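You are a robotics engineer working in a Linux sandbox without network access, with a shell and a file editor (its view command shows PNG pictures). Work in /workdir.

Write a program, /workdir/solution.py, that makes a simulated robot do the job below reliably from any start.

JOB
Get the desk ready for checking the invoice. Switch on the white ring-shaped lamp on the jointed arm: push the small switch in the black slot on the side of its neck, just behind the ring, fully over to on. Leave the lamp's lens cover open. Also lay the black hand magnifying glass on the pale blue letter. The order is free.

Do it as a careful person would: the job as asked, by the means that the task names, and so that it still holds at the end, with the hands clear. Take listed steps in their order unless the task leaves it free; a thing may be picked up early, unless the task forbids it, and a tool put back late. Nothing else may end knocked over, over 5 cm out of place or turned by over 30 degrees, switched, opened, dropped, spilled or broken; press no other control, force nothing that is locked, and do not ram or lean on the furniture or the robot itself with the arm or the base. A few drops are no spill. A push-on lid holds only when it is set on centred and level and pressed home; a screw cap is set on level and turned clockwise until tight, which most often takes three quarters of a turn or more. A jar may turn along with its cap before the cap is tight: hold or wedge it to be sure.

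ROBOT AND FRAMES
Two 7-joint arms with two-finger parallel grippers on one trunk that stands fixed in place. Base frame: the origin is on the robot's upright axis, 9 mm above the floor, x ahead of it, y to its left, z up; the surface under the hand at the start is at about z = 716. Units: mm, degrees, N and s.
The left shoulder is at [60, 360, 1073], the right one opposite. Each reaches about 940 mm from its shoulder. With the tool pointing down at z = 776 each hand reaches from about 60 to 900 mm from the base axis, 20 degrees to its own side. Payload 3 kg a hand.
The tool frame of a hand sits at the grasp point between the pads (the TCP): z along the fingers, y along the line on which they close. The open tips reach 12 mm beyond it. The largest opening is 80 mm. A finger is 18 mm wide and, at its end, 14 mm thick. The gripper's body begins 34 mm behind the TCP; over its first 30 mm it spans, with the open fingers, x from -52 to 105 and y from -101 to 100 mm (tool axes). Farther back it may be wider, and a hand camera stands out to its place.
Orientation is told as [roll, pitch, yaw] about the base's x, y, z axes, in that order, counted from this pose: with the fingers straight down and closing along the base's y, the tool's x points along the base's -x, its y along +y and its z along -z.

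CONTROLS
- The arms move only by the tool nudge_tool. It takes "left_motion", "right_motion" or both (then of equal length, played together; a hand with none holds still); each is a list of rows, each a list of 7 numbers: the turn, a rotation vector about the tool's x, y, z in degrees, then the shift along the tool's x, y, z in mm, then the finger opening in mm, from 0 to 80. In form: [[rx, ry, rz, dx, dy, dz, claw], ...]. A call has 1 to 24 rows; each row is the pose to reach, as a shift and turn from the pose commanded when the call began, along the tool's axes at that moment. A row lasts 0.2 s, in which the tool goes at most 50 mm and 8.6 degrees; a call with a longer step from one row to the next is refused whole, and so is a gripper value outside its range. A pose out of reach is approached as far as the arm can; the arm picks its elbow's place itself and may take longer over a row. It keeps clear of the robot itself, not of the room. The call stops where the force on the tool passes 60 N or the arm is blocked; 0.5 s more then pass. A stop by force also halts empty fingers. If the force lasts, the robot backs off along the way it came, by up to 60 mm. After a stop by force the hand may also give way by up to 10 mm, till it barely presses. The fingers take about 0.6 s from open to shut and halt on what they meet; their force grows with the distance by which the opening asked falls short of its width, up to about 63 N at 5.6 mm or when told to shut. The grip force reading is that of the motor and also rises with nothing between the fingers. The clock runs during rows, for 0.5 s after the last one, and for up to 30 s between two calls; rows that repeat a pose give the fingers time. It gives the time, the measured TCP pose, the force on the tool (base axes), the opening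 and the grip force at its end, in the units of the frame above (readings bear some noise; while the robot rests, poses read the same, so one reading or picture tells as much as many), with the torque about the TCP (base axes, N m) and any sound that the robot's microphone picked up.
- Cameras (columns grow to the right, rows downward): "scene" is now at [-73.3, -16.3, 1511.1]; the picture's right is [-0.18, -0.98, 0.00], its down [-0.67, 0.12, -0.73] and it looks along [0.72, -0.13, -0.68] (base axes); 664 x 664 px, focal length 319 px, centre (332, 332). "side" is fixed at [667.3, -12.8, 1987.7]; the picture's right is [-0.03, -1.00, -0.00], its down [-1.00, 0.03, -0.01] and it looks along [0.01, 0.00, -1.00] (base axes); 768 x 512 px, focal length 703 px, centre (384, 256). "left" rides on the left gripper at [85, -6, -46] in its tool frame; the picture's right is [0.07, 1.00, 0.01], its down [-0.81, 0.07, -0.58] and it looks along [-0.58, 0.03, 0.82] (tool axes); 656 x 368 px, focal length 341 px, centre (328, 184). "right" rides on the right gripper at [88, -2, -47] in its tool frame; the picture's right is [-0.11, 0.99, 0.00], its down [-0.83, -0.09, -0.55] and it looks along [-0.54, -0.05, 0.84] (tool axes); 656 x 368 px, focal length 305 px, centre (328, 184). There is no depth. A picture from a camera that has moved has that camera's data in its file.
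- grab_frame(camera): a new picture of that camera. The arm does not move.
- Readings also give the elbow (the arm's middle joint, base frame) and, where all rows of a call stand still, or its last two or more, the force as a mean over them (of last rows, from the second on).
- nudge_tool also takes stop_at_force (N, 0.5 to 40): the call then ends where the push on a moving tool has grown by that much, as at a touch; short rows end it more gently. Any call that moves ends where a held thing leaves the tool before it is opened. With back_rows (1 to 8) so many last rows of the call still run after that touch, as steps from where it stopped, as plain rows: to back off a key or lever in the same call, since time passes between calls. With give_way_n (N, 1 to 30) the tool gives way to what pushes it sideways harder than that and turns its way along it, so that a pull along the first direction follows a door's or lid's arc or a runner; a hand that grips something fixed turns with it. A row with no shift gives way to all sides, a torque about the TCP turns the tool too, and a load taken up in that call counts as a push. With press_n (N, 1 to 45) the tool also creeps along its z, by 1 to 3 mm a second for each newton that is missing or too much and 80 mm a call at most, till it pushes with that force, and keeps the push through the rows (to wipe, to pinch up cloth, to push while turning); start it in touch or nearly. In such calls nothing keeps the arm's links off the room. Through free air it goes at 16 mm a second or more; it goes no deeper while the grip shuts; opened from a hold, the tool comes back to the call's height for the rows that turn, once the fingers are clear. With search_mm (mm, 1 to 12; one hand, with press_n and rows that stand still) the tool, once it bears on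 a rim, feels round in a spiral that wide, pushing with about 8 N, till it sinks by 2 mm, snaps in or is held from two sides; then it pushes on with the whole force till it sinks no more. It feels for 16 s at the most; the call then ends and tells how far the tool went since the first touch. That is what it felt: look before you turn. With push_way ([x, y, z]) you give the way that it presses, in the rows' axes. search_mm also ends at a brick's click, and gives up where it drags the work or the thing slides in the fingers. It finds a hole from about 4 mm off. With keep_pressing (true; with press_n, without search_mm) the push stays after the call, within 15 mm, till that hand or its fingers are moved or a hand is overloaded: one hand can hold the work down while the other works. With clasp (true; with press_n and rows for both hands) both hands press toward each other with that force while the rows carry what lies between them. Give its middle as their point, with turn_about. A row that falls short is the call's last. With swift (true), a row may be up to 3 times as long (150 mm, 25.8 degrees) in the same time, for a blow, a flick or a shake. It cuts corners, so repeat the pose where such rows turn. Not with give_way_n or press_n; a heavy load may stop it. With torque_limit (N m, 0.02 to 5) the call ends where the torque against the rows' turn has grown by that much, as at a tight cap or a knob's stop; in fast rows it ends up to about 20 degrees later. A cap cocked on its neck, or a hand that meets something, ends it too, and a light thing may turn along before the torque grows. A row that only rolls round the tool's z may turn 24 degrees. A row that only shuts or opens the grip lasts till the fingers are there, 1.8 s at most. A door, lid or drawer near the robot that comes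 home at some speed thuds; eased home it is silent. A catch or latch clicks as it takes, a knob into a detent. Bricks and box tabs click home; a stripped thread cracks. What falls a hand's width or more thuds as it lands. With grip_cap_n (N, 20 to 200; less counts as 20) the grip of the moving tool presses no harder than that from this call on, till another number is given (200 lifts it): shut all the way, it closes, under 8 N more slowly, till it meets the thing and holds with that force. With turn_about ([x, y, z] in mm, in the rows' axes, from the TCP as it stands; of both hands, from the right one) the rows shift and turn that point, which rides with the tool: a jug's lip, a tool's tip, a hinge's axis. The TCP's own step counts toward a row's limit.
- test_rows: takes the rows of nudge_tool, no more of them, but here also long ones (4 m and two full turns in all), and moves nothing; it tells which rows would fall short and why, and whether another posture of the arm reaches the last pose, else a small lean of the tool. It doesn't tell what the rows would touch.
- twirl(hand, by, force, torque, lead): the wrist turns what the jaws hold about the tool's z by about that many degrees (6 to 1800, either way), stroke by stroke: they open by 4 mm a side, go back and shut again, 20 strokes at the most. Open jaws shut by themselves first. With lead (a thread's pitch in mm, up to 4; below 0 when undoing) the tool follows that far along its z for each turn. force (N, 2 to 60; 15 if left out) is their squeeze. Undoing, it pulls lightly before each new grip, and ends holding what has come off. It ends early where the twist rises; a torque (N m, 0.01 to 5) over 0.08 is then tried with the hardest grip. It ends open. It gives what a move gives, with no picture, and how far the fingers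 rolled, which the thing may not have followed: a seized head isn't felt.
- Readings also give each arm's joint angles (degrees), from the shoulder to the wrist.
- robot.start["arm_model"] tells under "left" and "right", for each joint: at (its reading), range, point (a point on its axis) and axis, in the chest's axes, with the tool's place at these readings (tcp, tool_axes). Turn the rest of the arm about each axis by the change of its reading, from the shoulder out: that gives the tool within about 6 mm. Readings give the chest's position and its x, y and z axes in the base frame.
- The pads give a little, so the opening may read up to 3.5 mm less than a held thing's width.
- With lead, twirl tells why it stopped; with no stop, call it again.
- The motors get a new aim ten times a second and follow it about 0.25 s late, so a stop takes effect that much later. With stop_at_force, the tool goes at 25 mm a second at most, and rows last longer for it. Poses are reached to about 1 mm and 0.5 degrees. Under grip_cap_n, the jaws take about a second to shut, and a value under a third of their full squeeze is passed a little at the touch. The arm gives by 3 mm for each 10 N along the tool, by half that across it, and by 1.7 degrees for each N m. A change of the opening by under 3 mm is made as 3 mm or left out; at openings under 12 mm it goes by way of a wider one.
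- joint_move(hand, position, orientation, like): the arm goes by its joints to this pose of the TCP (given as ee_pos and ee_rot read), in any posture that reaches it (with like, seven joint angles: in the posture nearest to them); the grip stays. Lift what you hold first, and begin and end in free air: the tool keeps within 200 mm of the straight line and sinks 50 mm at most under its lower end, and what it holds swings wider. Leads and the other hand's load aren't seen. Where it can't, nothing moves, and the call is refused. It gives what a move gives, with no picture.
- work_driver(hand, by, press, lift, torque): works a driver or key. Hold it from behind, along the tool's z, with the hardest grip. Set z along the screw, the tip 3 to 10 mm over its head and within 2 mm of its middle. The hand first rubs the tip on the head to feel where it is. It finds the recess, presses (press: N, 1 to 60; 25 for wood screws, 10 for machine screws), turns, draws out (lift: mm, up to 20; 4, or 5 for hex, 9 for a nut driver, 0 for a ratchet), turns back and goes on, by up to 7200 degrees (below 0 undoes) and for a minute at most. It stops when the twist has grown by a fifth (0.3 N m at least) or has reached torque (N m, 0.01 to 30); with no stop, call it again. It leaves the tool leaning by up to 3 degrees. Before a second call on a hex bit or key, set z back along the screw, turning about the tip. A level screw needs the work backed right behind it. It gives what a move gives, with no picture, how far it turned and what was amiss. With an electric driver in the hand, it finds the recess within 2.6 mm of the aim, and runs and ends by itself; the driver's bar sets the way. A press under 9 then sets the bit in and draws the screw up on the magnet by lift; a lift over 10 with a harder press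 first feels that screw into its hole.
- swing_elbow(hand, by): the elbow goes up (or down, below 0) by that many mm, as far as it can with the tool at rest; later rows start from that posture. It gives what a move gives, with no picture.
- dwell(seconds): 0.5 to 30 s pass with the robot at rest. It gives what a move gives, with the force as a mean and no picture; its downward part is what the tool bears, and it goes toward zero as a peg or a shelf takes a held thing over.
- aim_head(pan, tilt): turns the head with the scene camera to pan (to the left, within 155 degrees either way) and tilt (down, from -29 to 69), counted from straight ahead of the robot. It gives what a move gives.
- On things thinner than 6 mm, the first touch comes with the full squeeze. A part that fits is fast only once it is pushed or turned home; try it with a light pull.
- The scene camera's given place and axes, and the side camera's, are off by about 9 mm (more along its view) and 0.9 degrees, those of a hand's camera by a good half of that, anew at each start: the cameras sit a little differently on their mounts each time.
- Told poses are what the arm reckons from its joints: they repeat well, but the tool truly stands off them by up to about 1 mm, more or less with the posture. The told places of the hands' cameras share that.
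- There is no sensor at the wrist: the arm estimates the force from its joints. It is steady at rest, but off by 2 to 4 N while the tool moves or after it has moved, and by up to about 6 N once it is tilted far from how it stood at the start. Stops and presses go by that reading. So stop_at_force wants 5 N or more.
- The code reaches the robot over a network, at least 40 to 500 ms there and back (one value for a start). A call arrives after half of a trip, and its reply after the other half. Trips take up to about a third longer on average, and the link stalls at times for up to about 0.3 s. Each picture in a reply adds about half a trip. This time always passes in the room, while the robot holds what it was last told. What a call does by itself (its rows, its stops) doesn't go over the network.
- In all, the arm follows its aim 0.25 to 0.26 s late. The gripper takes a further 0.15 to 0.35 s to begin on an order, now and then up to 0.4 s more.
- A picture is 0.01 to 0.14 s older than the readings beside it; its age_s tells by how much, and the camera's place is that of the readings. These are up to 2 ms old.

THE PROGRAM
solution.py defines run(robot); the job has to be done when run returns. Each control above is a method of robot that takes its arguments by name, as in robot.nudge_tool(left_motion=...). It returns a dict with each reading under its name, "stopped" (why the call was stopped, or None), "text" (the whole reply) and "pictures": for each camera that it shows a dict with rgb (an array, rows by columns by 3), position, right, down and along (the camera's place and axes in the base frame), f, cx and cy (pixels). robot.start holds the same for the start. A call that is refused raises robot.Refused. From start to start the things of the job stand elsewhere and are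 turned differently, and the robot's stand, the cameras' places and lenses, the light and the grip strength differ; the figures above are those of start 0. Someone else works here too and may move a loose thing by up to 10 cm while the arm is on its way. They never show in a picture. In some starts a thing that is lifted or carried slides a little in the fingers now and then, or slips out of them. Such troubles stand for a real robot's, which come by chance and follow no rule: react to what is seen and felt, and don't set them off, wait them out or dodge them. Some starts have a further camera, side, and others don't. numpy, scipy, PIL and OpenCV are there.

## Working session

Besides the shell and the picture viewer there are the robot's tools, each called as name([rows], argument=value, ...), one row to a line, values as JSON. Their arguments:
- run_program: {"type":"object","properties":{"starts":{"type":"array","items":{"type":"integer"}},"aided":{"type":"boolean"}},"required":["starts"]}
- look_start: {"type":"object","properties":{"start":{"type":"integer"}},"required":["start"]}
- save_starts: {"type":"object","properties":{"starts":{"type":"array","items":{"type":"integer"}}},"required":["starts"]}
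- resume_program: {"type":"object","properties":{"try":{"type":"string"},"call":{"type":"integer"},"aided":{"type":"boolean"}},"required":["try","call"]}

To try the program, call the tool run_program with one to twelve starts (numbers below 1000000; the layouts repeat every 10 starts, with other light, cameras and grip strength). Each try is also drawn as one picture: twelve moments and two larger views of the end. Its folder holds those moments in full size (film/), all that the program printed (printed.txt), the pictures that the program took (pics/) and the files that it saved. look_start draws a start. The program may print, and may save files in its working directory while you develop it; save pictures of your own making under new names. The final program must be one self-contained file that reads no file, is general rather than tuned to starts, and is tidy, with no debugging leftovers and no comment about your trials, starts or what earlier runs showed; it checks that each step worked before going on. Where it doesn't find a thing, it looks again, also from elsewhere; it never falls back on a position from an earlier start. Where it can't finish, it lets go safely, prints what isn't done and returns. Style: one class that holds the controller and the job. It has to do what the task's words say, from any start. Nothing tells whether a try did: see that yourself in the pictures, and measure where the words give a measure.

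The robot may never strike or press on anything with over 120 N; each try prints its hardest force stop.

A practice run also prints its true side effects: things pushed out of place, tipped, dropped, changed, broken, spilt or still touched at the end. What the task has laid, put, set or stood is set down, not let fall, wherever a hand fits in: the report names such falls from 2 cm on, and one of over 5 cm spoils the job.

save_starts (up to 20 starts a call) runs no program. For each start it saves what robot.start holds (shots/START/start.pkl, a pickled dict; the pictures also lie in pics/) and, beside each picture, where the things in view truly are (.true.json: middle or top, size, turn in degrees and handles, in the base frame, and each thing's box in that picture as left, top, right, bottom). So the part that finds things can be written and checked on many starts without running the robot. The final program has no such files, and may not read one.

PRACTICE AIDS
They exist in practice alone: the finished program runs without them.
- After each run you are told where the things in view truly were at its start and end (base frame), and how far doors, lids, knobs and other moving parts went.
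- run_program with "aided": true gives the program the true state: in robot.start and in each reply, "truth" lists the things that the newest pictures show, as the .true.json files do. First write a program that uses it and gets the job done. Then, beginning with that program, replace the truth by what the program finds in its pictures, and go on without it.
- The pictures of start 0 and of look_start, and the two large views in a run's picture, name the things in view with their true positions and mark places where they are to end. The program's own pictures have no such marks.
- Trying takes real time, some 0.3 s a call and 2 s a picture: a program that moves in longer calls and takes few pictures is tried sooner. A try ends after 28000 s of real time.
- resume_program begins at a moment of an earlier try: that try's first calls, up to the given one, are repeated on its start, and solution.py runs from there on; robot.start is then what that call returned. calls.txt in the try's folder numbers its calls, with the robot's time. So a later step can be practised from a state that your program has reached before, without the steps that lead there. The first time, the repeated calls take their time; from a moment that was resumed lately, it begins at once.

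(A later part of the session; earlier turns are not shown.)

View /workdir/runs/007_start0/film.png

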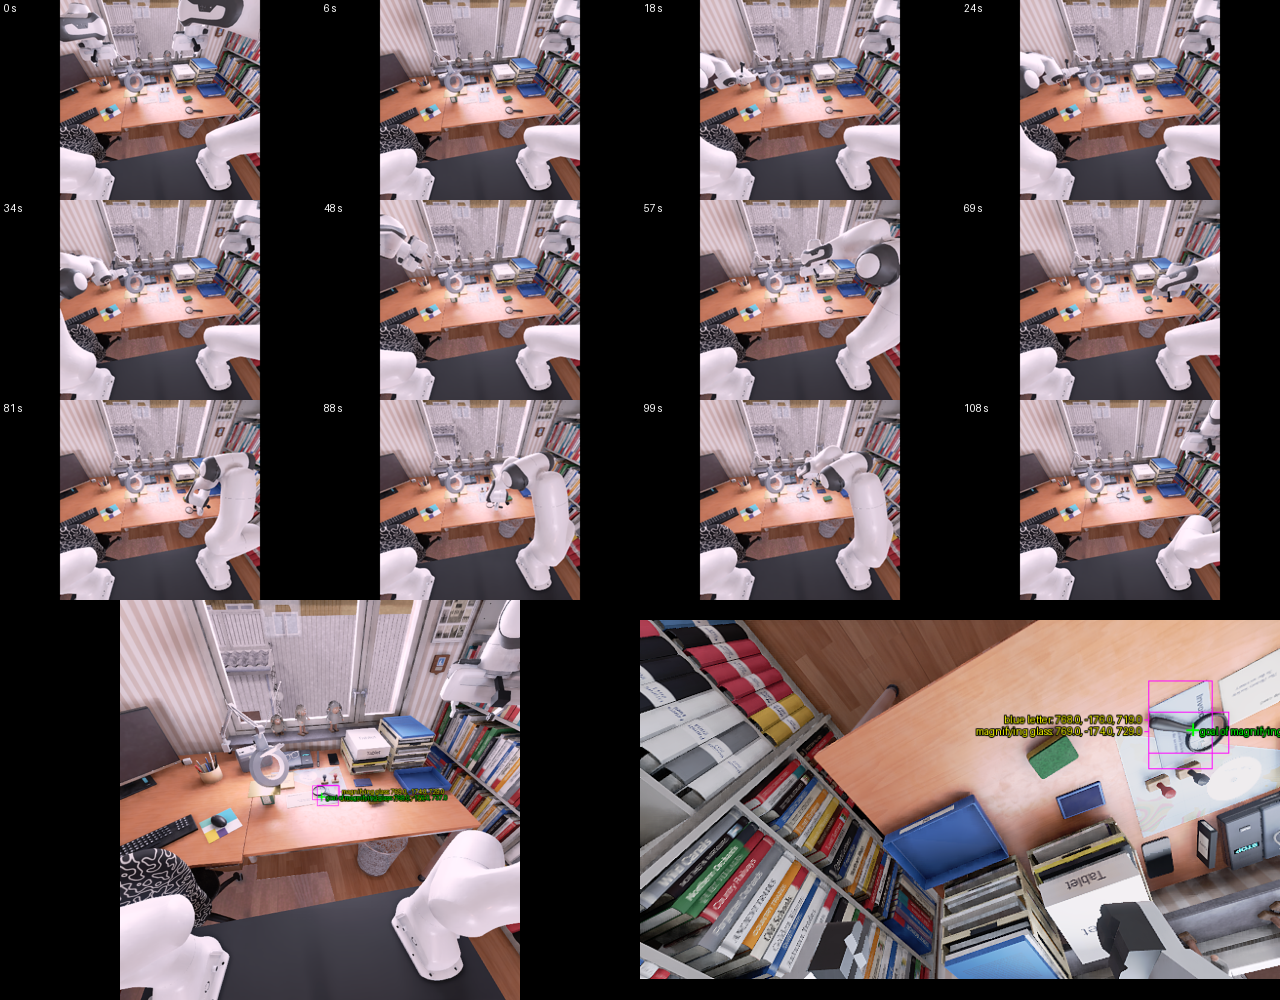

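```bash
cd /workdir && cut -c1-210 runs/007_start0/trace.txt
```

```text
  grab left #0
camera_shift -> [-4.2, -5.2, 3.5]
  grab right #1
camera_shift -> [5.8, -2.0, -2.8]
  test every row is in reach
  nudge_tool 3.2 left [403.8, 520.6, 1293.5] [-0.3, 0.0, 24.7] F[1.3, -1.6, 1.2] w80.2 q[-7, -31, -13, 115, -6, 95, 6]  
  test every row is in reach
  nudge_tool 6.1 right [405.0, -519.6, 1293.7] [-0.1, -0.1, -24.9] F[1.1, -2.3, -0.1] w80.2 q[-8, -30, -12, 115, -6, 95, 6]  
  grab scene #2
find_lamp -> ([854.3, 149.5, 1084.4, -145.7, 28.7],0.84)
  test every row is in reach
hand_for_lamp -> left
  test every row is in reach
  nudge_tool 11.8 left [655.1, 233.3, 1247.8] [-42.6, 2.9, 27.5] F[-1.1, -0.2, -1.3] w80.2 q[8, -4, -5, 107, 43, 62, 16]  
  grab left #3
  test every row is in reach
  nudge_tool 15.2 left [726.3, 256.9, 1073.5] [-93.9, 23.3, 34.6] F[-0.6, -1.7, 0.0] w80.2 q[2, 18, -6, 119, 118, 73, -28]  
  grab left #4
  test every row is in reach
  nudge_tool 18.4 left [758.2, 268.2, 1100.0] [-66.9, 86.4, 59.9] F[-0.4, -2.6, -0.1] w80.2 q[0, 18, -4, 112, 112, 65, 43]  
  grab left #5
  test every row is in reach
  nudge_tool 20.7 left [736.7, 230.7, 1051.8] [-169.9, 69.3, -20.1] F[0.8, -1.3, -0.9] w80.2 q[1, 22, 3, 125, 154, 80, 10]  
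  grab left #6
fit_lamp -> ([832.3, 175.5, 1075.4, -144.8, 27.1],[-0.6, -0.1, -0.0, -0.2, 0.0, -0.2],1.00)
bare_slot -> (0.00,14.25)
measure_lamp -> off
  nudge_tool 23.7 left [808.2, 231.1, 1099.0] [89.9, 62.6, -145.1] F[-1.4, -0.5, -1.7] w0.0 q[0, 27, 0, 99, 112, 63, 76]  
  nudge_tool 24.5 left [808.1, 231.0, 1099.0] [89.9, 62.7, -145.0] F[-1.5, -0.7, -1.7] w0.0 q[0, 27, 0, 99, 112, 63, 76]  
  nudge_tool 25.9 left [828.6, 201.3, 1099.7] [90.5, 63.0, -144.6] F[0.0, -0.2, -0.3] w0.0 q[2, 30, 1, 94, 113, 60, 76]  
  nudge_tool 27.6 left [836.0, 192.4, 1098.9] [89.0, 63.0, -145.9] F[0.9, -0.1, -0.1] w0.0 q[3, 32, 1, 91, 113, 58, 77]  
  nudge_tool 29.0 left [831.7, 189.2, 1088.8] [89.1, 63.1, -145.8] F[-0.4, -1.9, 0.4] w0.0 q[3, 32, 1, 92, 114, 58, 76]  
  nudge_tool 29.8 left [831.7, 189.2, 1087.9] [89.4, 63.1, -145.4] F[2.6, -0.4, 2.8] w0.0 q[3, 32, 1, 93, 114, 58, 75]  
  nudge_tool 30.6 left [830.7, 188.9, 1085.1] [90.0, 63.2, -144.7] F[1.7, 0.7, 3.3] w0.0 q[3, 32, 1, 93, 115, 58, 74]  
  nudge_tool 31.7 left [829.7, 188.5, 1083.0] [90.0, 63.3, -144.6] F[2.1, 0.4, 3.9] w0.0 q[3, 32, 2, 93, 115, 58, 74]  
  nudge_tool 32.5 left [828.9, 187.8, 1079.9] [90.0, 63.3, -144.6] F[3.7, 1.3, 4.2] w0.0 q[3, 32, 2, 94, 115, 58, 74]  
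  nudge_tool 33.3 left [828.1, 187.5, 1077.5] [90.0, 63.4, -144.5] F[4.3, 1.4, 4.2] w0.0 q[3, 32, 2, 94, 115, 58, 73]  
  nudge_tool 34.1 left [826.9, 186.8, 1074.7] [90.1, 63.4, -144.5] F[6.4, 0.8, 4.5] w0.0 q[3, 32, 2, 94, 116, 59, 73]  
  nudge_tool 35.2 left [825.7, 186.1, 1071.8] [90.0, 63.3, -144.5] F[6.2, 1.2, 4.8] w0.0 q[3, 32, 2, 94, 116, 59, 72]  
  nudge_tool 36.2 left [824.6, 185.6, 1069.2] [90.0, 63.3, -144.5] F[7.3, 0.2, 5.3] w0.0 q[3, 32, 2, 95, 116, 59, 72]  
  nudge_tool 37.2 left [822.0, 182.1, 1064.3] [89.5, 63.2, -145.2] F[1.3, -2.0, -1.1] w0.0 q[3, 32, 2, 95, 116, 59, 72] click 
  nudge_tool 38.1 left [820.7, 181.8, 1063.0] [89.6, 63.2, -145.1] F[1.4, -1.9, 0.3] w0.0 q[3, 32, 2, 95, 116, 59, 71]  
  nudge_tool 39.3 left [824.9, 184.1, 1071.2] [89.5, 63.2, -145.3] F[0.5, -1.8, -1.1] w0.0 q[3, 32, 2, 94, 115, 59, 73]  
  nudge_tool 40.7 left [789.7, 233.0, 1071.5] [89.6, 63.2, -145.2] F[0.9, 0.2, -0.2] w0.0 q[-1, 26, 1, 104, 114, 64, 71]  
push_switch -> None
  test every row is in reach
  nudge_tool 43.3 left [735.9, 230.3, 1052.3] [-169.4, 68.8, -19.2] F[1.1, -1.4, 0.7] w79.8 q[0, 22, 4, 125, 154, 80, 9]  
  grab left #7
  test every row is in reach
  nudge_tool 47.8 left [630.0, 255.0, 1238.3] [-42.6, 1.6, 28.2] F[-1.6, 0.6, -0.8] w79.8 q[2, -9, 0, 114, 43, 61, 13]  
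  grab left #8
bare_slot -> (15.00,0.00)
cover_angle -> 104
check_lamp -> True
  test every row is in reach
  nudge_tool 51.2 left [403.2, 520.3, 1292.9] [-0.1, -0.2, 25.0] F[-0.3, -1.4, -0.1] w79.8 q[-10, -31, -10, 116, -5, 94, 5]  
  grab scene #9
find_glass -> {ring=[532.9, -444.0, 720.0] way=[-0.2, -1.0, 0.0] match=0.98 length=179.00 middle=[521.7, -490.1, 720.0]}
find_sheets -> ({middle=[796.5, -211.7, 725.0] way=[-1.0, 0.1, 0.0] match=0.85},{middle=[785.1, -48.8, 725.0] way=[-0.1, 1.0, 0.0] match=0.82},{middle=[1014.7, 86.9, 725.0] way=[0.9, 0.5, 0.0] match=0.55},{midd
bluest -> {middle=[796.5, -211.7, 725.0] way=[-1.0, 0.1, 0.0] match=0.85}
rough_places -> ([796.5, -211.7, 725.0],[521.7, -490.1, 720.0])
  test every row is in reach
  nudge_tool 57.1 right [628.0, -216.8, 1063.8] [0.0, 0.0, 11.1] F[2.4, -0.1, -0.6] w80.2 q[9, 7, 5, 111, -1, 62, 4]  
  grab right #10
find_glass -> {ring=[942.5, -433.7, 720.0] way=[0.4, -0.9, 0.0] match=0.74 length=152.00 middle=[957.7, -464.1, 720.0]}
find_sheets -> ({middle=[750.3, -17.9, 725.0] way=[-0.1, 1.0, 0.0] match=1.46},{middle=[760.3, -175.8, 725.0] way=[-1.0, 0.1, 0.0] match=1.25},{middle=[962.7, -95.2, 725.0] way=[-0.8, 0.6, 0.0] match=0.67},{mid
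bluest -> {middle=[760.3, -175.8, 725.0] way=[-1.0, 0.1, 0.0] match=1.25}
  test every row is in reach
  nudge_tool 60.2 right [697.3, -221.2, 923.5] [0.1, 0.1, 49.9] F[0.0, -1.7, 0.3] w80.2 q[5, 28, 8, 103, -5, 50, -34]  
  grab right #11
  test every row is in reach
  nudge_tool 63.2 right [692.0, -136.4, 924.1] [0.1, -0.2, -15.4] F[0.6, -2.6, 0.0] w80.2 q[20, 30, -1, 98, 1, 51, 34]  
  grab right #12
surface_height -> 721.00
find_glass -> None
find_glass -> None
find_sheets -> ({middle=[768.3, -173.8, 721.0] way=[1.0, 0.0, 0.0] match=1.34},{middle=[758.3, -21.7, 721.0] way=[-0.1, 1.0, 0.0] match=1.08},{middle=[955.6, -58.5, 721.0] way=[0.6, 0.8, 0.0] match=0.63},{middl
find_sheets -> ({middle=[753.8, -13.9, 721.0] way=[-0.1, 1.0, 0.0] match=1.48},{middle=[768.3, -175.8, 721.0] way=[1.0, 0.0, 0.0] match=1.25},{middle=[955.8, 86.0, 721.0] way=[1.0, 0.2, 0.0] match=0.63},{middle
bluest -> {middle=[768.3, -173.8, 721.0] way=[1.0, 0.0, 0.0] match=1.34}
measure_letter -> ({middle=[768.3, -173.8, 721.0] way=[1.0, 0.0, 0.0] match=1.34},None,(V,V,V))
  test every row is in reach
  nudge_tool 68.9 right [426.5, -439.8, 969.5] [0.2, 0.0, -15.6] F[0.5, -0.7, -0.3] w80.2 q[2, -22, -15, 158, -8, 44, 9]  
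  grab right #13
find_glass -> {ring=[511.7, -406.1, 716.0] way=[-0.3, -1.0, 0.0] match=0.98 length=176.00 middle=[499.6, -450.5, 716.0]}
  test every row is in reach
  nudge_tool 72.9 right [462.9, -512.6, 910.2] [0.1, 0.0, 74.7] F[1.4, -0.5, 0.5] w80.2 q[12, -4, -34, 150, -4, 33, -92]  
  grab right #14
find_glass -> {ring=[513.6, -408.5, 716.0] way=[-0.3, -1.0, 0.0] match=0.99 length=174.00 middle=[501.6, -451.9, 716.0]}
measure_glass -> ({ring=[513.6, -408.5, 716.0] way=[-0.3, -1.0, 0.0] match=0.99 length=174.00 middle=[501.6, -451.9, 716.0]},(V,V))
  test every row is in reach
plan_transfer -> {first=([493.6, -480.8, 716.0],74.54) via=([561.3, -285.1, 718.5],61.27) last=([748.2, -196.1, 721.0],48.00) lift=35.00}
  test every row is in reach
  nudge_tool 74.8 right [494.4, -481.0, 835.7] [0.1, 0.0, 74.6] F[-2.1, -1.5, -0.5] w50.2 q[16, 13, -29, 146, 16, 23, -102]  
  nudge_tool 76.4 right [493.2, -480.7, 770.6] [0.1, 0.0, 74.6] F[0.6, -1.0, 0.2] w50.2 q[8, 24, -18, 144, 28, 15, -111]  
  grab right #15
glass_in_place -> True
  nudge_tool 80.6 right [493.8, -480.6, 728.8] [0.1, 0.0, 74.6] F[1.4, -1.2, -0.9] w50.2 q[2, 31, -11, 140, 33, 10, -115]  stopped in row 17 (right hand): the force on the tool changed by as much as was asked; 
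lower_to_touch -> 728.80
  nudge_tool 81.4 right [493.7, -480.6, 730.5] [0.1, 0.0, 74.6] F[0.6, -2.1, -1.3] w50.2 q[2, 31, -11, 141, 32, 11, -114]  
  grab right #16
glass_in_place -> True
  nudge_tool 83.6 right [493.2, -481.0, 731.3] [-0.3, 0.0, 74.5] F[0.4, -0.6, -0.6] w22.8 q[1, 31, -11, 141, 33, 10, -115]  
  nudge_tool 84.5 right [493.3, -481.0, 731.3] [-0.3, 0.0, 74.5] F[0.3, -0.7, -0.6] w22.8 q[1, 31, -11, 141, 33, 10, -115]  
pick_up -> True
  nudge_tool 85.5 right [493.5, -480.4, 765.0] [0.3, 0.1, 74.5] F[2.1, -3.0, -2.2] w22.8 q[6, 25, -17, 143, 28, 15, -110]  
  nudge_tool 88.1 right [560.6, -284.8, 765.4] [-0.2, 0.0, 61.4] F[0.4, -2.2, -0.9] w22.8 q[32, 30, -19, 133, 28, 20, -73]  
  nudge_tool 90.8 right [748.3, -196.8, 766.1] [-0.1, -0.2, 48.0] F[1.3, -1.8, -1.9] w22.8 q[31, 55, -22, 85, 26, 45, -48]  
  nudge_tool 94.2 right [749.1, -196.9, 736.0] [0.0, 0.0, 48.0] F[-0.4, -1.5, 0.4] w22.8 q[30, 59, -20, 83, 26, 43, -48]  stopped in row 14 (right hand): the force on the tool changed by as much as was asked; t
lower_to_touch -> 736.00
  nudge_tool 95.0 right [747.9, -196.5, 736.6] [0.0, 0.0, 48.0] F[0.5, -2.4, 0.3] w22.8 q[30, 58, -20, 83, 26, 43, -48]  
  nudge_tool 96.3 right [748.1, -196.5, 736.8] [0.0, 0.0, 48.0] F[-0.7, -1.4, 1.1] w46.0 q[30, 58, -20, 83, 26, 43, -48]  
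  nudge_tool 97.9 right [748.4, -196.3, 856.2] [0.0, 0.1, 48.1] F[-0.7, -1.0, 0.0] w46.0 q[32, 45, -23, 88, 21, 52, -46]  
  test every row is in reach
  nudge_tool 99.5 right [704.7, -218.8, 921.0] [-0.1, -0.2, 49.6] F[-0.5, -0.6, -0.4] w79.8 q[36, 32, -27, 101, 18, 52, -48]  
  grab right #17
  test every row is in reach
  nudge_tool 102.4 right [701.1, -134.6, 920.2] [-0.1, 0.2, -15.2] F[1.6, -3.2, -0.4] w79.8 q[50, 38, -36, 94, 26, 56, 19]  
  grab right #18
find_glass -> {ring=[798.3, -139.8, 716.8] way=[-0.7, -0.7, 0.0] match=0.99 length=177.00 middle=[767.1, -174.2, 716.8]}
find_glass -> {ring=[796.3, -139.8, 716.8] way=[-0.7, -0.7, 0.0] match=0.99 length=174.00 middle=[766.1, -173.1, 716.8]}
find_sheets -> ({middle=[756.3, -21.8, 721.8] way=[0.0, 1.0, 0.0] match=1.03},{middle=[770.3, -173.8, 721.8] way=[1.0, 0.0, 0.0] match=0.98},{middle=[946.4, -68.3, 721.8] way=[0.6, 0.8, 0.0] match=0.65},{middle
find_sheets -> ({middle=[752.3, -15.8, 721.8] way=[0.0, 1.0, 0.0] match=1.40},{middle=[770.3, -173.8, 721.8] way=[1.0, 0.0, 0.0] match=0.92},{middle=[954.3, 85.1, 721.8] way=[1.0, 0.1, 0.0] match=0.59},{middle=
bluest -> {middle=[770.3, -173.8, 721.8] way=[1.0, 0.0, 0.0] match=0.98}
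measure_letter -> ({middle=[770.3, -173.8, 721.8] way=[1.0, 0.0, 0.0] match=0.98},{ring=[798.3, -139.8, 716.8] way=[-0.7, -0.7, 0.0] match=0.99 length=177.00 middle=[767.1, -174.2, 716.8]},(V,V))
  test every row is in reach
  nudge_tool 108.1 right [404.4, -521.8, 1292.6] [0.2, 0.0, -25.0] F[-1.3, -2.3, 1.0] w79.8 q[40, -45, -39, 114, -27, 103, 29]  
```

run_program(starts=[1,2,3,4,5,6,7,8,9])

```text
start 1: the program ran to its end; ended at 102 s after 89 calls; force stops 0; side effects: none; picture: runs/008_start1/film.png
truly, at the start (base frame, mm): magnifier lamp switch middle [875.0, 113.0, 1087.0], slid to 0.0 (shut 0.0, open 14.0); magnifying glass middle [667.0, -386.0, 737.0], turned 98.0 degrees; blue letter middle [808.0, -316.0, 730.0], turned -7.0 degrees
truly, at the end (base frame, mm): magnifier lamp switch middle [866.0, 107.0, 1060.0], slid to 14.0 (shut 0.0, open 14.0); magnifying glass middle [800.0, -311.0, 741.0], turned 137.0 degrees; blue letter middle [810.0, -315.0, 730.0], turned -6.0 degrees
truly, parts that move: magnifier lamp switch slides from 0 (shut) to 14 (open) mm: 0 at the start, 0 to 14 on the way, 14 at the end; magnifier lamp lens cover turns from 0 (shut) to 110 (open) degrees: 104.9 at the start, 104.7 to 104.9 on the way, 104.7 at the end; magnifier lamp head turns from -80 (shut) to 40 (open) degrees: 10 at the start, 9.6 to 10 on the way, 9.6 at the end; magnifier lamp upper arm turns from -15 (shut) to 85 (open) degrees: -15 at the start, -15 to -15 on the way, -15 at the end; letter scale pan slides from -2 (shut) to 52 (open) mm: 35.9 at the start, 35.9 to 52 on the way, 52 at the end; radio power switch slides from 0 (shut) to 14 (open) mm: 0 at the start, 0 to 0 on the way, 0 at the end; radio volume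 dial turns from 0 (shut) to 240 (open) degrees: 0 at the start, 0 to 0 on the way, 0 at the end; magnifier lamp lower arm turns from -5 (shut) to 60 (open) degrees: 55 at the start, 55 to 56.5 on the way, 56.5 at the end
The lamp is switched on.
The magnifying glass lies on the blue letter.

start 2: the program ran to its end; ended at 131 s after 106 calls; force stops 0; side effects: none; picture: runs/008_start2/film.png
truly, at the start (base frame, mm): magnifier lamp switch middle [801.0, 269.0, 1079.0], slid to 0.0 (shut 0.0, open 14.0); magnifying glass middle [533.0, -310.0, 729.0], turned 1.0 degrees; blue letter middle [765.0, -128.0, 722.0], turned -92.0 degrees; magnifier lamp lens cover middle [740.0, 171.0, 1070.0], turned to 103.6 degrees (shut 0.0, open 110.0); magnifier lamp upper arm middle [934.0, 344.0, 1166.0], turned to -15.0 degrees (shut -15.0, open 85.0); magnifier lamp head middle [783.0, 208.0, 969.0], turned to 10.0 degrees (shut -80.0, open 40.0); letter scale pan middle [740.0, 247.0, 843.0], slid to 35.9 (shut -2.0, open 52.0)
truly, at the end (base frame, mm): magnifier lamp switch middle [796.0, 264.0, 1066.0], slid to 14.0 (shut 0.0, open 14.0); magnifying glass middle [770.0, -133.0, 733.0], turned -53.0 degrees; blue letter middle [766.0, -128.0, 722.0], turned -91.0 degrees
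truly, parts that move: magnifier lamp switch slides from 0 (shut) to 14 (open) mm: 0 at the start, 0 to 14 on the way, 14 at the end; magnifier lamp lens cover turns from 0 (shut) to 110 (open) degrees: 103.6 at the start, 103.5 to 103.6 on the way, 103.5 at the end; magnifier lamp upper arm turns from -15 (shut) to 85 (open) degrees: -15 at the start, -15 to -15 on the way, -15 at the end; magnifier lamp head turns from -80 (shut) to 40 (open) degrees: 10 at the start, 10 to 10 on the way, 10 at the end; letter scale pan slides from -2 (shut) to 52 (open) mm: 35.9 at the start, 35.9 to 36.3 on the way, 36.3 at the end; radio power switch slides from 0 (shut) to 14 (open) mm: 0 at the start, 0 to 0 on the way, 0 at the end; radio volume dial turns from 0 (shut) to 240 (open) degrees: 0 at the start, 0 to 0 on the way, 0 at the end; magnifier lamp lower arm turns from -5 (shut) to 60 (open) degrees: 55 at the start, 55 to 55 on the way, 55 at the end
The lamp is switched on.
The magnifying glass lies on the blue letter.

start 3: the program ran to its end; ended at 126 s after 146 calls; force stops 0; side effects: none; picture: runs/008_start3/film.png
truly, at the start (base frame, mm): magnifier lamp switch middle [815.0, 272.0, 1089.0], slid to 0.0 (shut 0.0, open 14.0); magnifying glass middle [565.0, 26.0, 738.0], turned -82.0 degrees; blue letter middle [780.0, -110.0, 732.0], turned -89.0 degrees; magnifier lamp lens cover middle [751.0, 171.0, 1074.0], turned to 98.2 degrees (shut 0.0, open 110.0)
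truly, at the end (base frame, mm): magnifier lamp switch middle [810.0, 268.0, 1076.0], slid to 14.0 (shut 0.0, open 14.0); magnifying glass middle [799.0, -134.0, 742.0], turned -67.0 degrees; blue letter middle [781.0, -109.0, 732.0], turned -89.0 degrees
truly, parts that move: magnifier lamp switch slides from 0 (shut) to 14 (open) mm: 0 at the start, 0 to 14 on the way, 14 at the end; magnifier lamp lens cover turns from 0 (shut) to 110 (open) degrees: 98.2 at the start, 98.2 to 98.2 on the way, 98.2 at the end; magnifier lamp head turns from -80 (shut) to 40 (open) degrees: 10 at the start, 10 to 10 on the way, 10 at the end; magnifier lamp upper arm turns from -15 (shut) to 85 (open) degrees: -15 at the start, -15 to -15 on the way, -15 at the end; letter scale pan slides from -2 (shut) to 52 (open) mm: 35.4 at the start, 35.4 to 35.8 on the way, 35.8 at the end; radio power switch slides from 0 (shut) to 14 (open) mm: 0 at the start, 0 to 0 on the way, 0 at the end; radio volume dial turns from 0 (shut) to 240 (open) degrees: 0 at the start, 0 to 0 on the way, 0 at the end; magnifier lamp lower arm turns from -5 (shut) to 60 (open) degrees: 55 at the start, 55 to 55 on the way, 55 at the end
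The lamp is switched on.
The magnifying glass lies on the blue letter.

start 4: the program ran to its end; ended at 98 s after 78 calls; force stops 0; side effects: none; picture: runs/008_start4/film.png
truly, at the start (base frame, mm): magnifying glass middle [167.0, -816.0, 738.0], turned -139.0 degrees; blue letter middle [394.0, -767.0, 732.0], turned -36.0 degrees; magnifier lamp lens cover middle [627.0, -512.0, 1083.0], turned to 107.0 degrees (shut 0.0, open 110.0)
truly, at the end (base frame, mm): magnifier lamp switch middle [727.0, -490.0, 1062.0], slid to 14.0 (shut 0.0, open 14.0); magnifying glass middle [167.0, -816.0, 738.0], turned -139.0 degrees; blue letter middle [395.0, -766.0, 732.0], turned -35.0 degrees; magnifier lamp lens cover middle [623.0, -511.0, 1066.0], turned to 106.8 degrees (shut 0.0, open 110.0); small cabinet door middle [540.0, 817.0, 1079.0], turned to 10.3 degrees (shut 0.0, open 95.0); magnifier lamp head middle [679.0, -517.0, 963.0], turned to 9.8 degrees (shut -80.0, open 40.0)
truly, parts that move: magnifier lamp lens cover turns from 0 (shut) to 110 (open) degrees: 107 at the start, 106.8 to 107 on the way, 106.8 at the end; small cabinet door turns from 0 (shut) to 95 (open) degrees: 10.3 at the start, 10.3 to 10.3 on the way, 10.3 at the end; magnifier lamp head turns from -80 (shut) to 40 (open) degrees: 10 at the start, 9.8 to 10 on the way, 9.8 at the end; magnifier lamp upper arm turns from -15 (shut) to 85 (open) degrees: -15 at the start, -15 to -15 on the way, -15 at the end; letter scale pan slides from -2 (shut) to 52 (open) mm: 35.9 at the start, 35.9 to 52 on the way, 52 at the end; magnifier lamp switch slides from 0 (shut) to 14 (open) mm: 0 at the start, 0 to 14 on the way, 14 at the end; radio power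 switch slides from 0 (shut) to 14 (open) mm: 0 at the start, 0 to 0 on the way, 0 at the end; radio volume dial turns from 0 (shut) to 240 (open) degrees: 0 at the start, 0 to 0 on the way, 0 at the end
The lamp is switched on.
Not done: laying the magnifying glass on the blue letter (the arm can't take it to the letter).

start 5: the program ran to its end; ended at 123 s after 95 calls; force stops 0; side effects: none; picture: runs/008_start5/film.png
truly, at the start (base frame, mm): magnifier lamp switch middle [695.0, 299.0, 1087.0], slid to 0.0 (shut 0.0, open 14.0); magnifying glass middle [404.0, -172.0, 737.0], turned 153.0 degrees; blue letter middle [653.0, -80.0, 730.0], turned 89.0 degrees; magnifier lamp lens cover middle [630.0, 205.0, 1078.0], turned to 104.3 degrees (shut 0.0, open 110.0); magnifier lamp upper arm middle [833.0, 367.0, 1174.0], turned to -15.0 degrees (shut -15.0, open 85.0); magnifier lamp head middle [674.0, 240.0, 976.0], turned to 10.0 degrees (shut -80.0, open 40.0)
truly, at the end (base frame, mm): magnifier lamp switch middle [690.0, 295.0, 1074.0], slid to 14.0 (shut 0.0, open 14.0); magnifying glass middle [644.0, -73.0, 741.0], turned -67.0 degrees; blue letter middle [654.0, -80.0, 730.0], turned 89.0 degrees; magnifier lamp lens cover middle [629.0, 205.0, 1078.0], turned to 104.2 degrees (shut 0.0, open 110.0)
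truly, parts that move: magnifier lamp switch slides from 0 (shut) to 14 (open) mm: 0 at the start, 0 to 14 on the way, 14 at the end; magnifier lamp lens cover turns from 0 (shut) to 110 (open) degrees: 104.3 at the start, 104.2 to 104.3 on the way, 104.2 at the end; magnifier lamp upper arm turns from -15 (shut) to 85 (open) degrees: -15 at the start, -15 to -15 on the way, -15 at the end; magnifier lamp head turns from -80 (shut) to 40 (open) degrees: 10 at the start, 10 to 10 on the way, 10 at the end; letter scale pan slides from -2 (shut) to 52 (open) mm: 35.9 at the start, 35.9 to 36.5 on the way, 36.5 at the end; radio power switch slides from 0 (shut) to 14 (open) mm: 0 at the start, 0 to 0 on the way, 0 at the end; radio volume dial turns from 0 (shut) to 240 (open) degrees: 0 at the start, 0 to 0 on the way, 0 at the end; magnifier lamp lower arm turns from -5 (shut) to 60 (open) degrees: 55 at the start, 55 to 55 on the way, 55 at the end
The lamp is switched on.
The magnifying glass lies on the blue letter.

start 6: the program ran to its end; ended at 118 s after 93 calls; force stops 0; side effects: none; picture: runs/008_start6/film.png
truly, at the start (base frame, mm): magnifier lamp switch middle [809.0, 219.0, 1080.0], slid to 0.0 (shut 0.0, open 14.0); magnifying glass middle [504.0, -233.0, 730.0], turned 31.0 degrees; blue letter middle [741.0, -148.0, 723.0], turned -89.0 degrees; magnifier lamp lens cover middle [742.0, 124.0, 1070.0], turned to 102.1 degrees (shut 0.0, open 110.0); magnifier lamp upper arm middle [947.0, 286.0, 1167.0], turned to -15.0 degrees (shut -15.0, open 85.0); magnifier lamp head middle [787.0, 160.0, 970.0], turned to 10.0 degrees (shut -80.0, open 40.0); letter scale pan middle [750.0, 205.0, 844.0], slid to 35.5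 (shut -2.0, open 52.0)
truly, at the end (base frame, mm): magnifier lamp switch middle [804.0, 215.0, 1068.0], slid to 14.0 (shut 0.0, open 14.0); magnifying glass middle [743.0, -146.0, 735.0], turned 59.0 degrees; blue letter middle [742.0, -148.0, 723.0], turned -89.0 degrees
truly, parts that move: magnifier lamp switch slides from 0 (shut) to 14 (open) mm: 0 at the start, 0 to 14 on the way, 14 at the end; magnifier lamp lens cover turns from 0 (shut) to 110 (open) degrees: 102.1 at the start, 102 to 102.1 on the way, 102 at the end; magnifier lamp upper arm turns from -15 (shut) to 85 (open) degrees: -15 at the start, -15 to -15 on the way, -15 at the end; magnifier lamp head turns from -80 (shut) to 40 (open) degrees: 10 at the start, 10 to 10 on the way, 10 at the end; letter scale pan slides from -2 (shut) to 52 (open) mm: 35.5 at the start, 35.5 to 35.8 on the way, 35.8 at the end; radio power switch slides from 0 (shut) to 14 (open) mm: 0 at the start, 0 to 0 on the way, 0 at the end; radio volume dial turns from 0 (shut) to 240 (open) degrees: 0 at the start, 0 to 0 on the way, 0 at the end; magnifier lamp lower arm turns from -5 (shut) to 60 (open) degrees: 55 at the start, 55 to 55 on the way, 55 at the end
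The lamp is switched on.
The magnifying glass lies on the blue letter.

start 7: the program ran to its end; ended at 109 s after 106 calls; force stops 0; side effects: none; picture: runs/008_start7/film.png
truly, at the start (base frame, mm): magnifier lamp switch middle [667.0, 388.0, 1076.0], slid to 0.0 (shut 0.0, open 14.0); magnifying glass middle [446.0, -244.0, 726.0], turned 95.0 degrees; blue letter middle [648.0, 23.0, 719.0], turned -76.0 degrees; magnifier lamp lens cover middle [606.0, 289.0, 1066.0], turned to 102.4 degrees (shut 0.0, open 110.0); magnifier lamp head middle [649.0, 328.0, 966.0], turned to 10.0 degrees (shut -80.0, open 40.0); magnifier lamp upper arm middle [800.0, 465.0, 1163.0], turned to -15.0 degrees (shut -15.0, open 85.0)
truly, at the end (base frame, mm): magnifier lamp switch middle [659.0, 382.0, 1049.0], slid to 14.0 (shut 0.0, open 14.0); magnifying glass middle [652.0, 19.0, 730.0], turned -54.0 degrees; blue letter middle [651.0, 23.0, 719.0], turned -75.0 degrees; magnifier lamp lens cover middle [602.0, 288.0, 1048.0], turned to 102.2 degrees (shut 0.0, open 110.0); magnifier lamp upper arm middle [794.0, 461.0, 1153.0], turned to -15.0 degrees (shut -15.0, open 85.0)
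truly, parts that move: magnifier lamp switch slides from 0 (shut) to 14 (open) mm: 0 at the start, 0 to 14 on the way, 14 at the end; magnifier lamp lens cover turns from 0 (shut) to 110 (open) degrees: 102.4 at the start, 102.2 to 102.4 on the way, 102.2 at the end; magnifier lamp head turns from -80 (shut) to 40 (open) degrees: 10 at the start, 9.9 to 10 on the way, 9.9 at the end; magnifier lamp upper arm turns from -15 (shut) to 85 (open) degrees: -15 at the start, -15 to -15 on the way, -15 at the end; letter scale pan slides from -2 (shut) to 52 (open) mm: 35.4 at the start, 35.4 to 52 on the way, 52 at the end; radio power switch slides from 0 (shut) to 14 (open) mm: 0 at the start, 0 to 0 on the way, 0 at the end; radio volume dial turns from 0 (shut) to 240 (open) degrees: 0 at the start, 0 to 0 on the way, 0 at the end; magnifier lamp lower arm turns from -5 (shut) to 60 (open) degrees: 55 at the start, 55 to 56.5 on the way, 56.5 at the end
The lamp is switched on.
The magnifying glass lies on the blue letter.

start 8: the program ran to its end; ended at 102 s after 89 calls; force stops 0; side effects: none; picture: runs/008_start8/film.png
truly, at the start (base frame, mm): magnifier lamp switch middle [900.0, 68.0, 1082.0], slid to 0.0 (shut 0.0, open 14.0); magnifying glass middle [579.0, -380.0, 731.0], turned -148.0 degrees; blue letter middle [806.0, -308.0, 725.0], turned -94.0 degrees; magnifier lamp lens cover middle [826.0, -19.0, 1073.0], turned to 104.4 degrees (shut 0.0, open 110.0); magnifier lamp head middle [873.0, 12.0, 971.0], turned to 10.0 degrees (shut -80.0, open 40.0)
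truly, at the end (base frame, mm): magnifier lamp switch middle [890.0, 64.0, 1054.0], slid to 14.0 (shut 0.0, open 14.0); magnifying glass middle [810.0, -310.0, 736.0], turned -65.0 degrees; blue letter middle [809.0, -307.0, 725.0], turned -92.0 degrees
truly, parts that move: magnifier lamp switch slides from 0 (shut) to 14 (open) mm: 0 at the start, 0 to 14 on the way, 14 at the end; magnifier lamp lens cover turns from 0 (shut) to 110 (open) degrees: 104.4 at the start, 104.1 to 104.4 on the way, 104.1 at the end; magnifier lamp head turns from -80 (shut) to 40 (open) degrees: 10 at the start, 9.7 to 10 on the way, 9.7 at the end; magnifier lamp upper arm turns from -15 (shut) to 85 (open) degrees: -15 at the start, -15 to -15 on the way, -15 at the end; letter scale pan slides from -2 (shut) to 52 (open) mm: 35.4 at the start, 35.4 to 52 on the way, 52 at the end; radio power switch slides from 0 (shut) to 14 (open) mm: 0 at the start, 0 to 0 on the way, 0 at the end; radio volume dial turns from 0 (shut) to 240 (open) degrees: 0 at the start, 0 to 0 on the way, 0 at the end; magnifier lamp lower arm turns from -5 (shut) to 60 (open) degrees: 55 at the start, 55 to 56.6 on the way, 56.6 at the end
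The lamp is switched on.
The magnifying glass lies on the blue letter.

start 9: the program ran to its end; ended at 138 s after 92 calls; force stops 0; side effects: none; picture: runs/008_start9/film.png
truly, at the start (base frame, mm): magnifier lamp switch middle [813.0, 315.0, 1076.0], slid to 0.0 (shut 0.0, open 14.0); magnifying glass middle [535.0, -235.0, 726.0], turned 31.0 degrees; blue letter middle [761.0, -125.0, 720.0], turned -3.0 degrees; magnifier lamp lens cover middle [747.0, 216.0, 1062.0], turned to 98.6 degrees (shut 0.0, open 110.0); magnifier lamp head middle [793.0, 255.0, 966.0], turned to 10.0 degrees (shut -80.0, open 40.0)
truly, at the end (base frame, mm): magnifier lamp switch middle [808.0, 311.0, 1063.0], slid to 14.0 (shut 0.0, open 14.0); magnifying glass middle [767.0, -126.0, 730.0], turned -6.0 degrees; blue letter middle [762.0, -124.0, 720.0], turned -2.0 degrees
truly, parts that move: magnifier lamp switch slides from 0 (shut) to 14 (open) mm: 0 at the start, 0 to 14 on the way, 14 at the end; magnifier lamp lens cover turns from 0 (shut) to 110 (open) degrees: 98.6 at the start, 98.4 to 98.6 on the way, 98.4 at the end; magnifier lamp head turns from -80 (shut) to 40 (open) degrees: 10 at the start, 10 to 10 on the way, 10 at the end; magnifier lamp upper arm turns from -15 (shut) to 85 (open) degrees: -15 at the start, -15 to -15 on the way, -15 at the end; letter scale pan slides from -2 (shut) to 52 (open) mm: 35.6 at the start, 35.6 to 36.3 on the way, 36.3 at the end; radio power switch slides from 0 (shut) to 14 (open) mm: 0 at the start, 0 to 0 on the way, 0 at the end; radio volume dial turns from 0 (shut) to 240 (open) degrees: 0 at the start, 0 to 0 on the way, 0 at the end; magnifier lamp lower arm turns from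 -5 (shut) to 60 (open) degrees: 55 at the start, 55 to 55 on the way, 55 at the end
The lamp is switched on.
The magnifying glass lies on the blue letter.
```

```bash
cd /workdir && cp solution.py sol_v1_dbg.py && cat > ts.py <<'E'
import sys,re
# compact trace summary
for r in sys.argv[1:]:
    out=[]
    for l in open(f'runs/{r}/trace.txt'):
        l=l.rstrip()
        if l.startswith('  test') and 'every row' not in l: out.append('T!')
        elif l.startswith('  nudge') and 'stopped' in l and 'as much as was asked' not in l: out.append('STOP['+l.split('stopped')[1][:70]+']')
        elif l.startswith('  nudge') and re.search(r'\] (\w+) ',l.split(' q')[1]) and 'stopped' not in l: out.append('<'+l.split(']')[-1].strip()+'>')
        elif l.startswith('  aim'): out.append('aim')
        elif not l.startswith(' '):
            n,_,v=l.partition(' -> ')
            if n in('find_lamp','fit_lamp'): out.append(n[:3]+v.split(',')[-1][:-1])
            elif n=='find_sheets': out.append('S'+'/'.join(re.findall(r'match=([\d.]+)',v)[:3]))
            elif n=='find_glass': out.append('g'+''.join(re.findall(r'match=([\d.]+)',v)))
            elif n in('bare_slot','cover_angle','lower_to_touch','surface_height'): out.append(n[:4]+v.replace('.00',''))
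            elif n in('glass_in_place','pick_up','check_lamp'): out.append(n[:5]+':'+v[0])
            elif n in('measure_letter','measure_glass','plan_transfer'): out.append('|'+n[0]+n.split('_')[1][0].upper()+'|')
    print(r,' '.join(out))
E
python ts.py 008_start{1,2,3,4,5,6,7,8,9}; grep -n "test" runs/008_start4/trace.txt | grep -v "every row" | head -5;  grep -A3 measure_glass runs/008_start4/trace.txt | cut -c1-250; grep -B6 measure_glass runs/008_start4/trace.txt | cut -c1-200
```

```text
008_start1 fin0.77 fit1.00 bare(0,14.75) bare(15.75,0) cove104 check:T g0.95 S1.04/0.89/0.64 g0.99 S1.20/1.17/0.53 surf733 g g0.54 S0.75 S1.35/0.61/0.32 |mL| g0.97 g1.00 |mG| T! |pT| glass:T lowe739.50 glass:T pick_:T lowe746.60 g0.98 g0.99 S0.82/0.58 S0.90/0.69/0.39 |mL|
008_start2 fin0.81 fit1.00 bare(0,14.75) bare(15.25,0) cove104 check:T g0.99 S1.11/0.98/0.66 g S0.99/0.94/0.66 surf721 g g S1.32/0.51/0.27 S1.42/1.22/0.49 |mL| g0.90 g0.93 |mG| T! T! T! T! T! T! T! T! T! T! T! T! T! T! |pT| glass:F pick_:F g0.91 g0.95 |mG| |pT| lowe732 pick_:T lowe738.70 g0.97 g0.93 S0.94/0.47/0.35 S1.39/0.97/0.74 |mL|
008_start3 fin0.80 fit0.90 bare(0,14.75) bare(15.50,0) cove101 check:T g0.82 S0.88/0.82/0.55 g0.93 S1.38/1.07/0.49 surf710 g g0.52 S0.94/0.53/0.42 S0.84/0.82/0.47 |mL| T! T! T! T! T! T! T! T! T! g0.54 T! T! T! T! T! T! T! T! T! T! T! T! T! T! T! T! T! T! T! T! T! T! T! T! T! T! T! T! T! T! T! T! T! T! T! T! g0.96 g1.00 |mG| |pT| glass:T lowe740.90 pick_:F g0.97 g1.00 |mG| |pT| lowe741 pick_:T lowe747.60 g0.91 g0.86 S1.12/0.56/0.56 S1.06/0.91/0.24 |mL|
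008_start4 fin0.83 fit1.00 bare(0,14.75) bare(15.50,0) cove107 check:T g S0.99/0.93/0.65 g1.00 S1.45/1.30/0.41 surf734 g0.52 g S1.26/1.01/0.53 S1.31/0.71/0.42 |mL| g0.56 T! T! T! g0.53 |mG| T! T! T! T! T! T! T! T! T! T! T! T!
008_start5 fin0.76 fit1.00 bare(0,14.50) bare(15,0) cove104 check:T g0.75 S0.94/0.84/0.83 g S1.40/1.23/0.55 surf728 g g S1.38/0.54/0.44 S1.41/1.36/0.35 |mL| g0.99 g0.97 |mG| |pT| glass:T lowe739.70 glass:F pick_:F g0.99 g0.99 |mG| |pT| lowe739.60 pick_:T lowe746.30 g0.95 g0.89 S1.08/0.68/0.58 S1.45/1.03/0.38 |mL|
008_start6 fin0.80 fit1.00 bare(0,15) bare(15,0) cove104 check:T g0.91 S1.01/0.92/0.83 g S1.32/1.10/0.72 surf728 g g S1.34/1.04/0.64 S1.41/1.34/0.44 |mL| g0.99 g0.99 |mG| |pT| glass:F pick_:F g0.96 g1.00 |mG| |pT| glass:T lowe733.40 glass:T pick_:T lowe739.70 g0.95 g0.92 S1.03/0.90/0.66 S1.19/0.81/0.44 |mL|
008_start7 fin0.84 fit1.00 bare(0,14.75) bare(15.50,0) cove104 check:T g0.98 S1.13/1.03/0.86 g S1.30/1.13/0.96 surf724 g g0.51 S1.26/0.91/0.41 S1.39/1.30/0.48 |mL| T! T! T! T! T! T! T! T! T! T! T! T! T! T! T! T! T! T! g0.97 g0.98 |mG| |pT| glass:T lowe728.90 glass:T pick_:T lowe735.80 g0.96 g0.99 S0.94/0.89/0.51 S1.36/0.81/0.47 |mL|
008_start8 fin0.78 fit1.00 bare(0,14) bare(15,0) cove104 check:T g0.94 S0.98/0.97/0.62 g S1.29/1.23/0.48 surf729 g g S1.40/0.80/0.68 S1.49/1.29/0.87 |mL| g0.96 g0.99 |mG| |pT| glass:T lowe734.40 glass:T pick_:T lowe740.90 g0.98 g0.96 S0.99/0.75/0.73 S1.48/0.96/0.90 |mL|
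008_start9 fin0.81 fit1.00 bare(0,14.75) bare(15.25,0) cove98 check:T g0.91 S1.17/1.05/0.49 g S1.42/1.27/0.57 surf720 g g S1.30/0.79/0.40 S1.31/1.07/0.31 |mL| g0.97 g0.99 |mG| |pT| glass:F pick_:F g0.97 g0.99 |mG| |pT| lowe728.90 pick_:T lowe735.20 g0.78 g1.00 S1.11/0.79/0.37 S1.13/0.94/0.31 |mL|
85:  test right hand would fall short: row 1 (row 1: the arm is stretched; short by 12.0 mm and 3.0 degrees; no clear posture reaches the last pose from here; it does with the tool turned by [-12.0, -28.0, 0.0]
86:  test right hand would fall short: row 2 (row 2: the arm is stretched; short by 12.0 mm and 3.0 degrees; no clear posture reaches the last pose from here; it does with the tool turned by [-12.0, -28.0, 0.0]
87:  test right hand would fall short: row 2 (row 2: the arm is stretched; short by 11.0 mm and 1.0 degrees; no clear posture reaches the last pose from here; it does with the tool turned by [-12.0, -28.0, 0.0]
93:  test right hand would fall short: row 1, 2, 3, 4 (row 1: the arm is stretched; short by 22.0 mm and 22.0 degrees; another posture of the arm reaches the last pose)
94:  test right hand would fall short: row 1, 2, 3, 4 (row 1: the arm is stretched; short by 22.0 mm and 22.0 degrees; another posture of the arm reaches the last pose)
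measure_glass -> ({ring=[809.7, -821.1, 729.0] way=[-0.9, -0.5, 0.0] match=0.53 length=157.00 middle=[777.6, -838.6, 729.0]},(V,V))
  test right hand would fall short: row 1, 2, 3, 4 (row 1: the arm is stretched; short by 22.0 mm and 22.0 degrees; another posture of the arm reaches the last pose)
  test right hand would fall short: row 1, 2, 3, 4 (row 1: the arm is stretched; short by 22.0 mm and 22.0 degrees; another posture of the arm reaches the last pose)
  test right hand would fall short: row 1, 2, 3, 4 (row 1: the arm is stretched; short by 22.0 mm and 22.0 degrees; another posture of the arm reaches the last pose)
  test right hand would fall short: row 2 (row 2: the arm is stretched; short by 12.0 mm and 3.0 degrees; no clear posture reaches the last pose from here; it does with the tool turned by [-12.0, -28.
  test right hand would fall short: row 2 (row 2: the arm is stretched; short by 11.0 mm and 1.0 degrees; no clear posture reaches the last pose from here; it does with the tool turned by [-12.0, -28.
  test every row is in reach
  nudge_tool 87.6 right [691.5, -837.4, 924.2] [-0.2, -0.1, -75.8] F[2.6, -0.8, 1.4] w79.5 q[-27, 60, -22, 48, 20, 74, 32]  
  grab right #14
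find_glass -> {ring=[809.7, -821.1, 729.0] way=[-0.9, -0.5, 0.0] match=0.53 length=157.00 middle=[777.6, -838.6, 729.0]}
measure_glass -> ({ring=[809.7, -821.1, 729.0] way=[-0.9, -0.5, 0.0] match=0.53 length=157.00 middle=[777.6, -838.6, 729.0]},(V,V))
```

```bash
cd /workdir && sed -n '/rough_places/,$p' runs/008_start3/trace.txt | cut -c1-190 | awk '/test right hand would/{n++; if(n%8!=1) next} /every row/{next} {print}' | head -48
```

```text
rough_places -> ([779.9, -110.2, 725.0],[558.8, 20.4, 720.0])
  nudge_tool 50.9 right [656.5, -180.9, 1064.6] [-0.4, -0.1, 19.0] F[1.9, 0.0, -0.8] w80.0 q[16, 13, 1, 102, -1, 64, -2]  
  grab right #10
find_glass -> {ring=[573.9, -22.2, 720.0] way=[-0.1, 1.0, 0.0] match=0.93 length=191.00 middle=[567.2, 30.9, 720.0]}
find_sheets -> ({middle=[778.5, 77.9, 725.0] way=[-0.2, 1.0, 0.0] match=1.38},{middle=[795.9, -114.2, 725.0] way=[0.0, 1.0, 0.0] match=1.07},{middle=[817.9, -241.3, 725.0] way=[0.7, 0.7, 0.0
bluest -> {middle=[795.9, -114.2, 725.0] way=[0.0, 1.0, 0.0] match=1.07}
  nudge_tool 53.9 right [776.8, -170.0, 925.0] [0.2, 0.0, 53.7] F[3.6, -0.3, 0.4] w80.0 q[11, 44, 5, 75, -4, 61, -37]  
  grab right #11
  nudge_tool 56.9 right [736.9, -120.6, 925.7] [-0.1, -0.2, -11.5] F[2.4, -1.1, 0.9] w80.0 q[25, 39, -7, 84, 5, 58, 28]  
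  grab right #12
surface_height -> 710.00
find_glass -> None
find_glass -> {ring=[955.9, -124.2, 705.0] way=[0.8, 0.6, 0.0] match=0.52 length=152.00 middle=[983.5, -104.4, 705.0]}
find_sheets -> ({middle=[805.9, -108.2, 710.0] way=[0.0, 1.0, 0.0] match=0.94},{middle=[794.6, 70.7, 710.0] way=[1.0, 0.1, 0.0] match=0.53},{middle=[941.9, -126.2, 710.0] way=[0.0, 1.0, 0.0]
find_sheets -> ({middle=[805.9, -112.2, 710.0] way=[0.0, 1.0, 0.0] match=0.84},{middle=[793.1, 69.6, 710.0] way=[-0.2, 1.0, 0.0] match=0.82},{middle=[967.0, -115.6, 710.0] way=[0.7, 0.7, 0.0
bluest -> {middle=[805.9, -108.2, 710.0] way=[0.0, 1.0, 0.0] match=0.94}
measure_letter -> ({middle=[805.9, -108.2, 710.0] way=[0.0, 1.0, 0.0] match=0.94},{ring=[955.9, -124.2, 705.0] way=[0.8, 0.6, 0.0] match=0.52 length=152.00 middle=[983.5, -104.4, 705.0]},(V,
  test right hand would fall short: row 1 (row 1: the arm is stretched; short by 77.0 mm and 12.0 degrees; no clear posture reaches the last pose from here)
  test right hand would fall short: row 2 (row 2: the arm is stretched; short by 71.0 mm and 0.0 degrees; no clear posture reaches the last pose from here)
  nudge_tool 62.0 right [837.9, -166.9, 960.0] [0.2, -0.1, 15.4] F[2.9, 0.4, -0.2] w80.0 q[14, 68, -1, 26, 1, 86, -2]  
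  grab right #13
find_glass -> {ring=[1099.5, -384.4, 705.0] way=[-0.7, 0.7, 0.0] match=0.54 length=166.00 middle=[1070.6, -355.3, 705.0]}
  test right hand would fall short: row 1, 2 (row 1: the arm is stretched; short by 141.0 mm and 8.0 degrees; no clear posture reaches the last pose from here)
  test right hand would fall short: row 1 (row 1: the arm is stretched; short by 242.0 mm and 15.0 degrees; no clear posture reaches the last pose from here)
  test right hand would fall short: row 2 (row 2: the arm is stretched; short by 96.0 mm and 4.0 degrees; no clear posture reaches the last pose from here)
  test right hand would fall short: row 1, 2 (row 1: the arm is stretched; short by 71.0 mm and 15.0 degrees; no clear posture reaches the last pose from here; it does with the tool turned b
  nudge_tool 69.4 right [425.9, -290.4, 1141.4] [0.2, -0.1, 15.4] F[1.8, -1.1, -1.3] w80.0 q[12, -34, -1, 141, 0, 73, -4]  
  grab right #14
find_glass -> {ring=[593.7, -10.7, 705.0] way=[-0.2, 1.0, 0.0] match=0.96 length=189.00 middle=[584.4, 41.0, 705.0]}
  nudge_tool 73.0 right [609.4, -6.9, 898.9] [0.1, 0.1, 100.4] F[1.4, 0.0, -0.6] w80.0 q[25, 30, 9, 103, -6, 47, -64]  
  grab right #15
find_glass -> {ring=[570.4, -11.0, 705.0] way=[-0.1, 1.0, 0.0] match=1.00 length=212.00 middle=[563.1, 52.5, 705.0]}
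measure_glass -> ({ring=[570.4, -11.0, 705.0] way=[-0.1, 1.0, 0.0] match=1.00 length=212.00 middle=[563.1, 52.5, 705.0]},(V,V))
plan_transfer -> {first=([559.7, 82.3, 705.0],96.52) via=([666.8, -1.8, 707.5],114.26) last=([773.8, -85.9, 710.0],132.00) lift=35.00}
  nudge_tool 75.0 right [559.9, 82.2, 825.0] [0.3, 0.2, 96.5] F[1.2, 0.6, -0.5] w50.0 q[35, 40, 7, 99, -7, 42, -51]  
  nudge_tool 76.6 right [559.5, 82.8, 759.8] [0.0, -0.2, 96.5] F[2.3, -0.2, 1.3] w50.0 q[36, 47, 6, 97, -8, 36, -50]  
  grab right #16
glass_in_place -> True
  nudge_tool 79.2 right [559.7, 82.6, 740.8] [0.0, -0.1, 96.5] F[2.5, 0.1, 1.6] w50.0 q[36, 50, 6, 96, -8, 35, -50]  stopped in row 9 (right hand): the force on the tool changed by as much a
  nudge_tool 80.0 right [559.4, 82.5, 744.7] [0.0, -0.2, 96.5] F[2.2, 0.3, -0.8] w50.0 q[36, 49, 6, 96, -8, 35, -50]  
  nudge_tool 81.4 right [560.2, 82.8, 740.9] [0.0, -0.1, 96.5] F[2.0, 0.3, 0.8] w50.0 q[36, 50, 6, 96, -8, 35, -50]  stopped in row 4 (right hand): the force on the tool changed by as much a
lower_to_touch -> 740.90
  nudge_tool 82.2 right [560.1, 82.9, 743.3] [0.0, -0.2, 96.5] F[2.3, -0.1, -0.3] w50.0 q[36, 49, 6, 96, -8, 35, -50]  
  nudge_tool 83.5 right [560.1, 82.9, 743.4] [0.0, -0.2, 96.5] F[2.4, -0.3, -0.6] w46.0 q[36, 49, 6, 96, -8, 35, -50]  
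  nudge_tool 85.1 right [559.2, 82.5, 863.5] [0.0, -0.2, 96.5] F[2.2, 0.5, -3.1] w46.0 q[34, 35, 9, 100, -7, 45, -51]  
pick_up -> False
  nudge_tool 87.7 right [509.1, -17.9, 959.9] [-0.4, -0.2, 39.5] F[3.2, 1.2, -1.2] w80.0 q[37, 11, 0, 122, -1, 47, -2]  
  grab right #17
```

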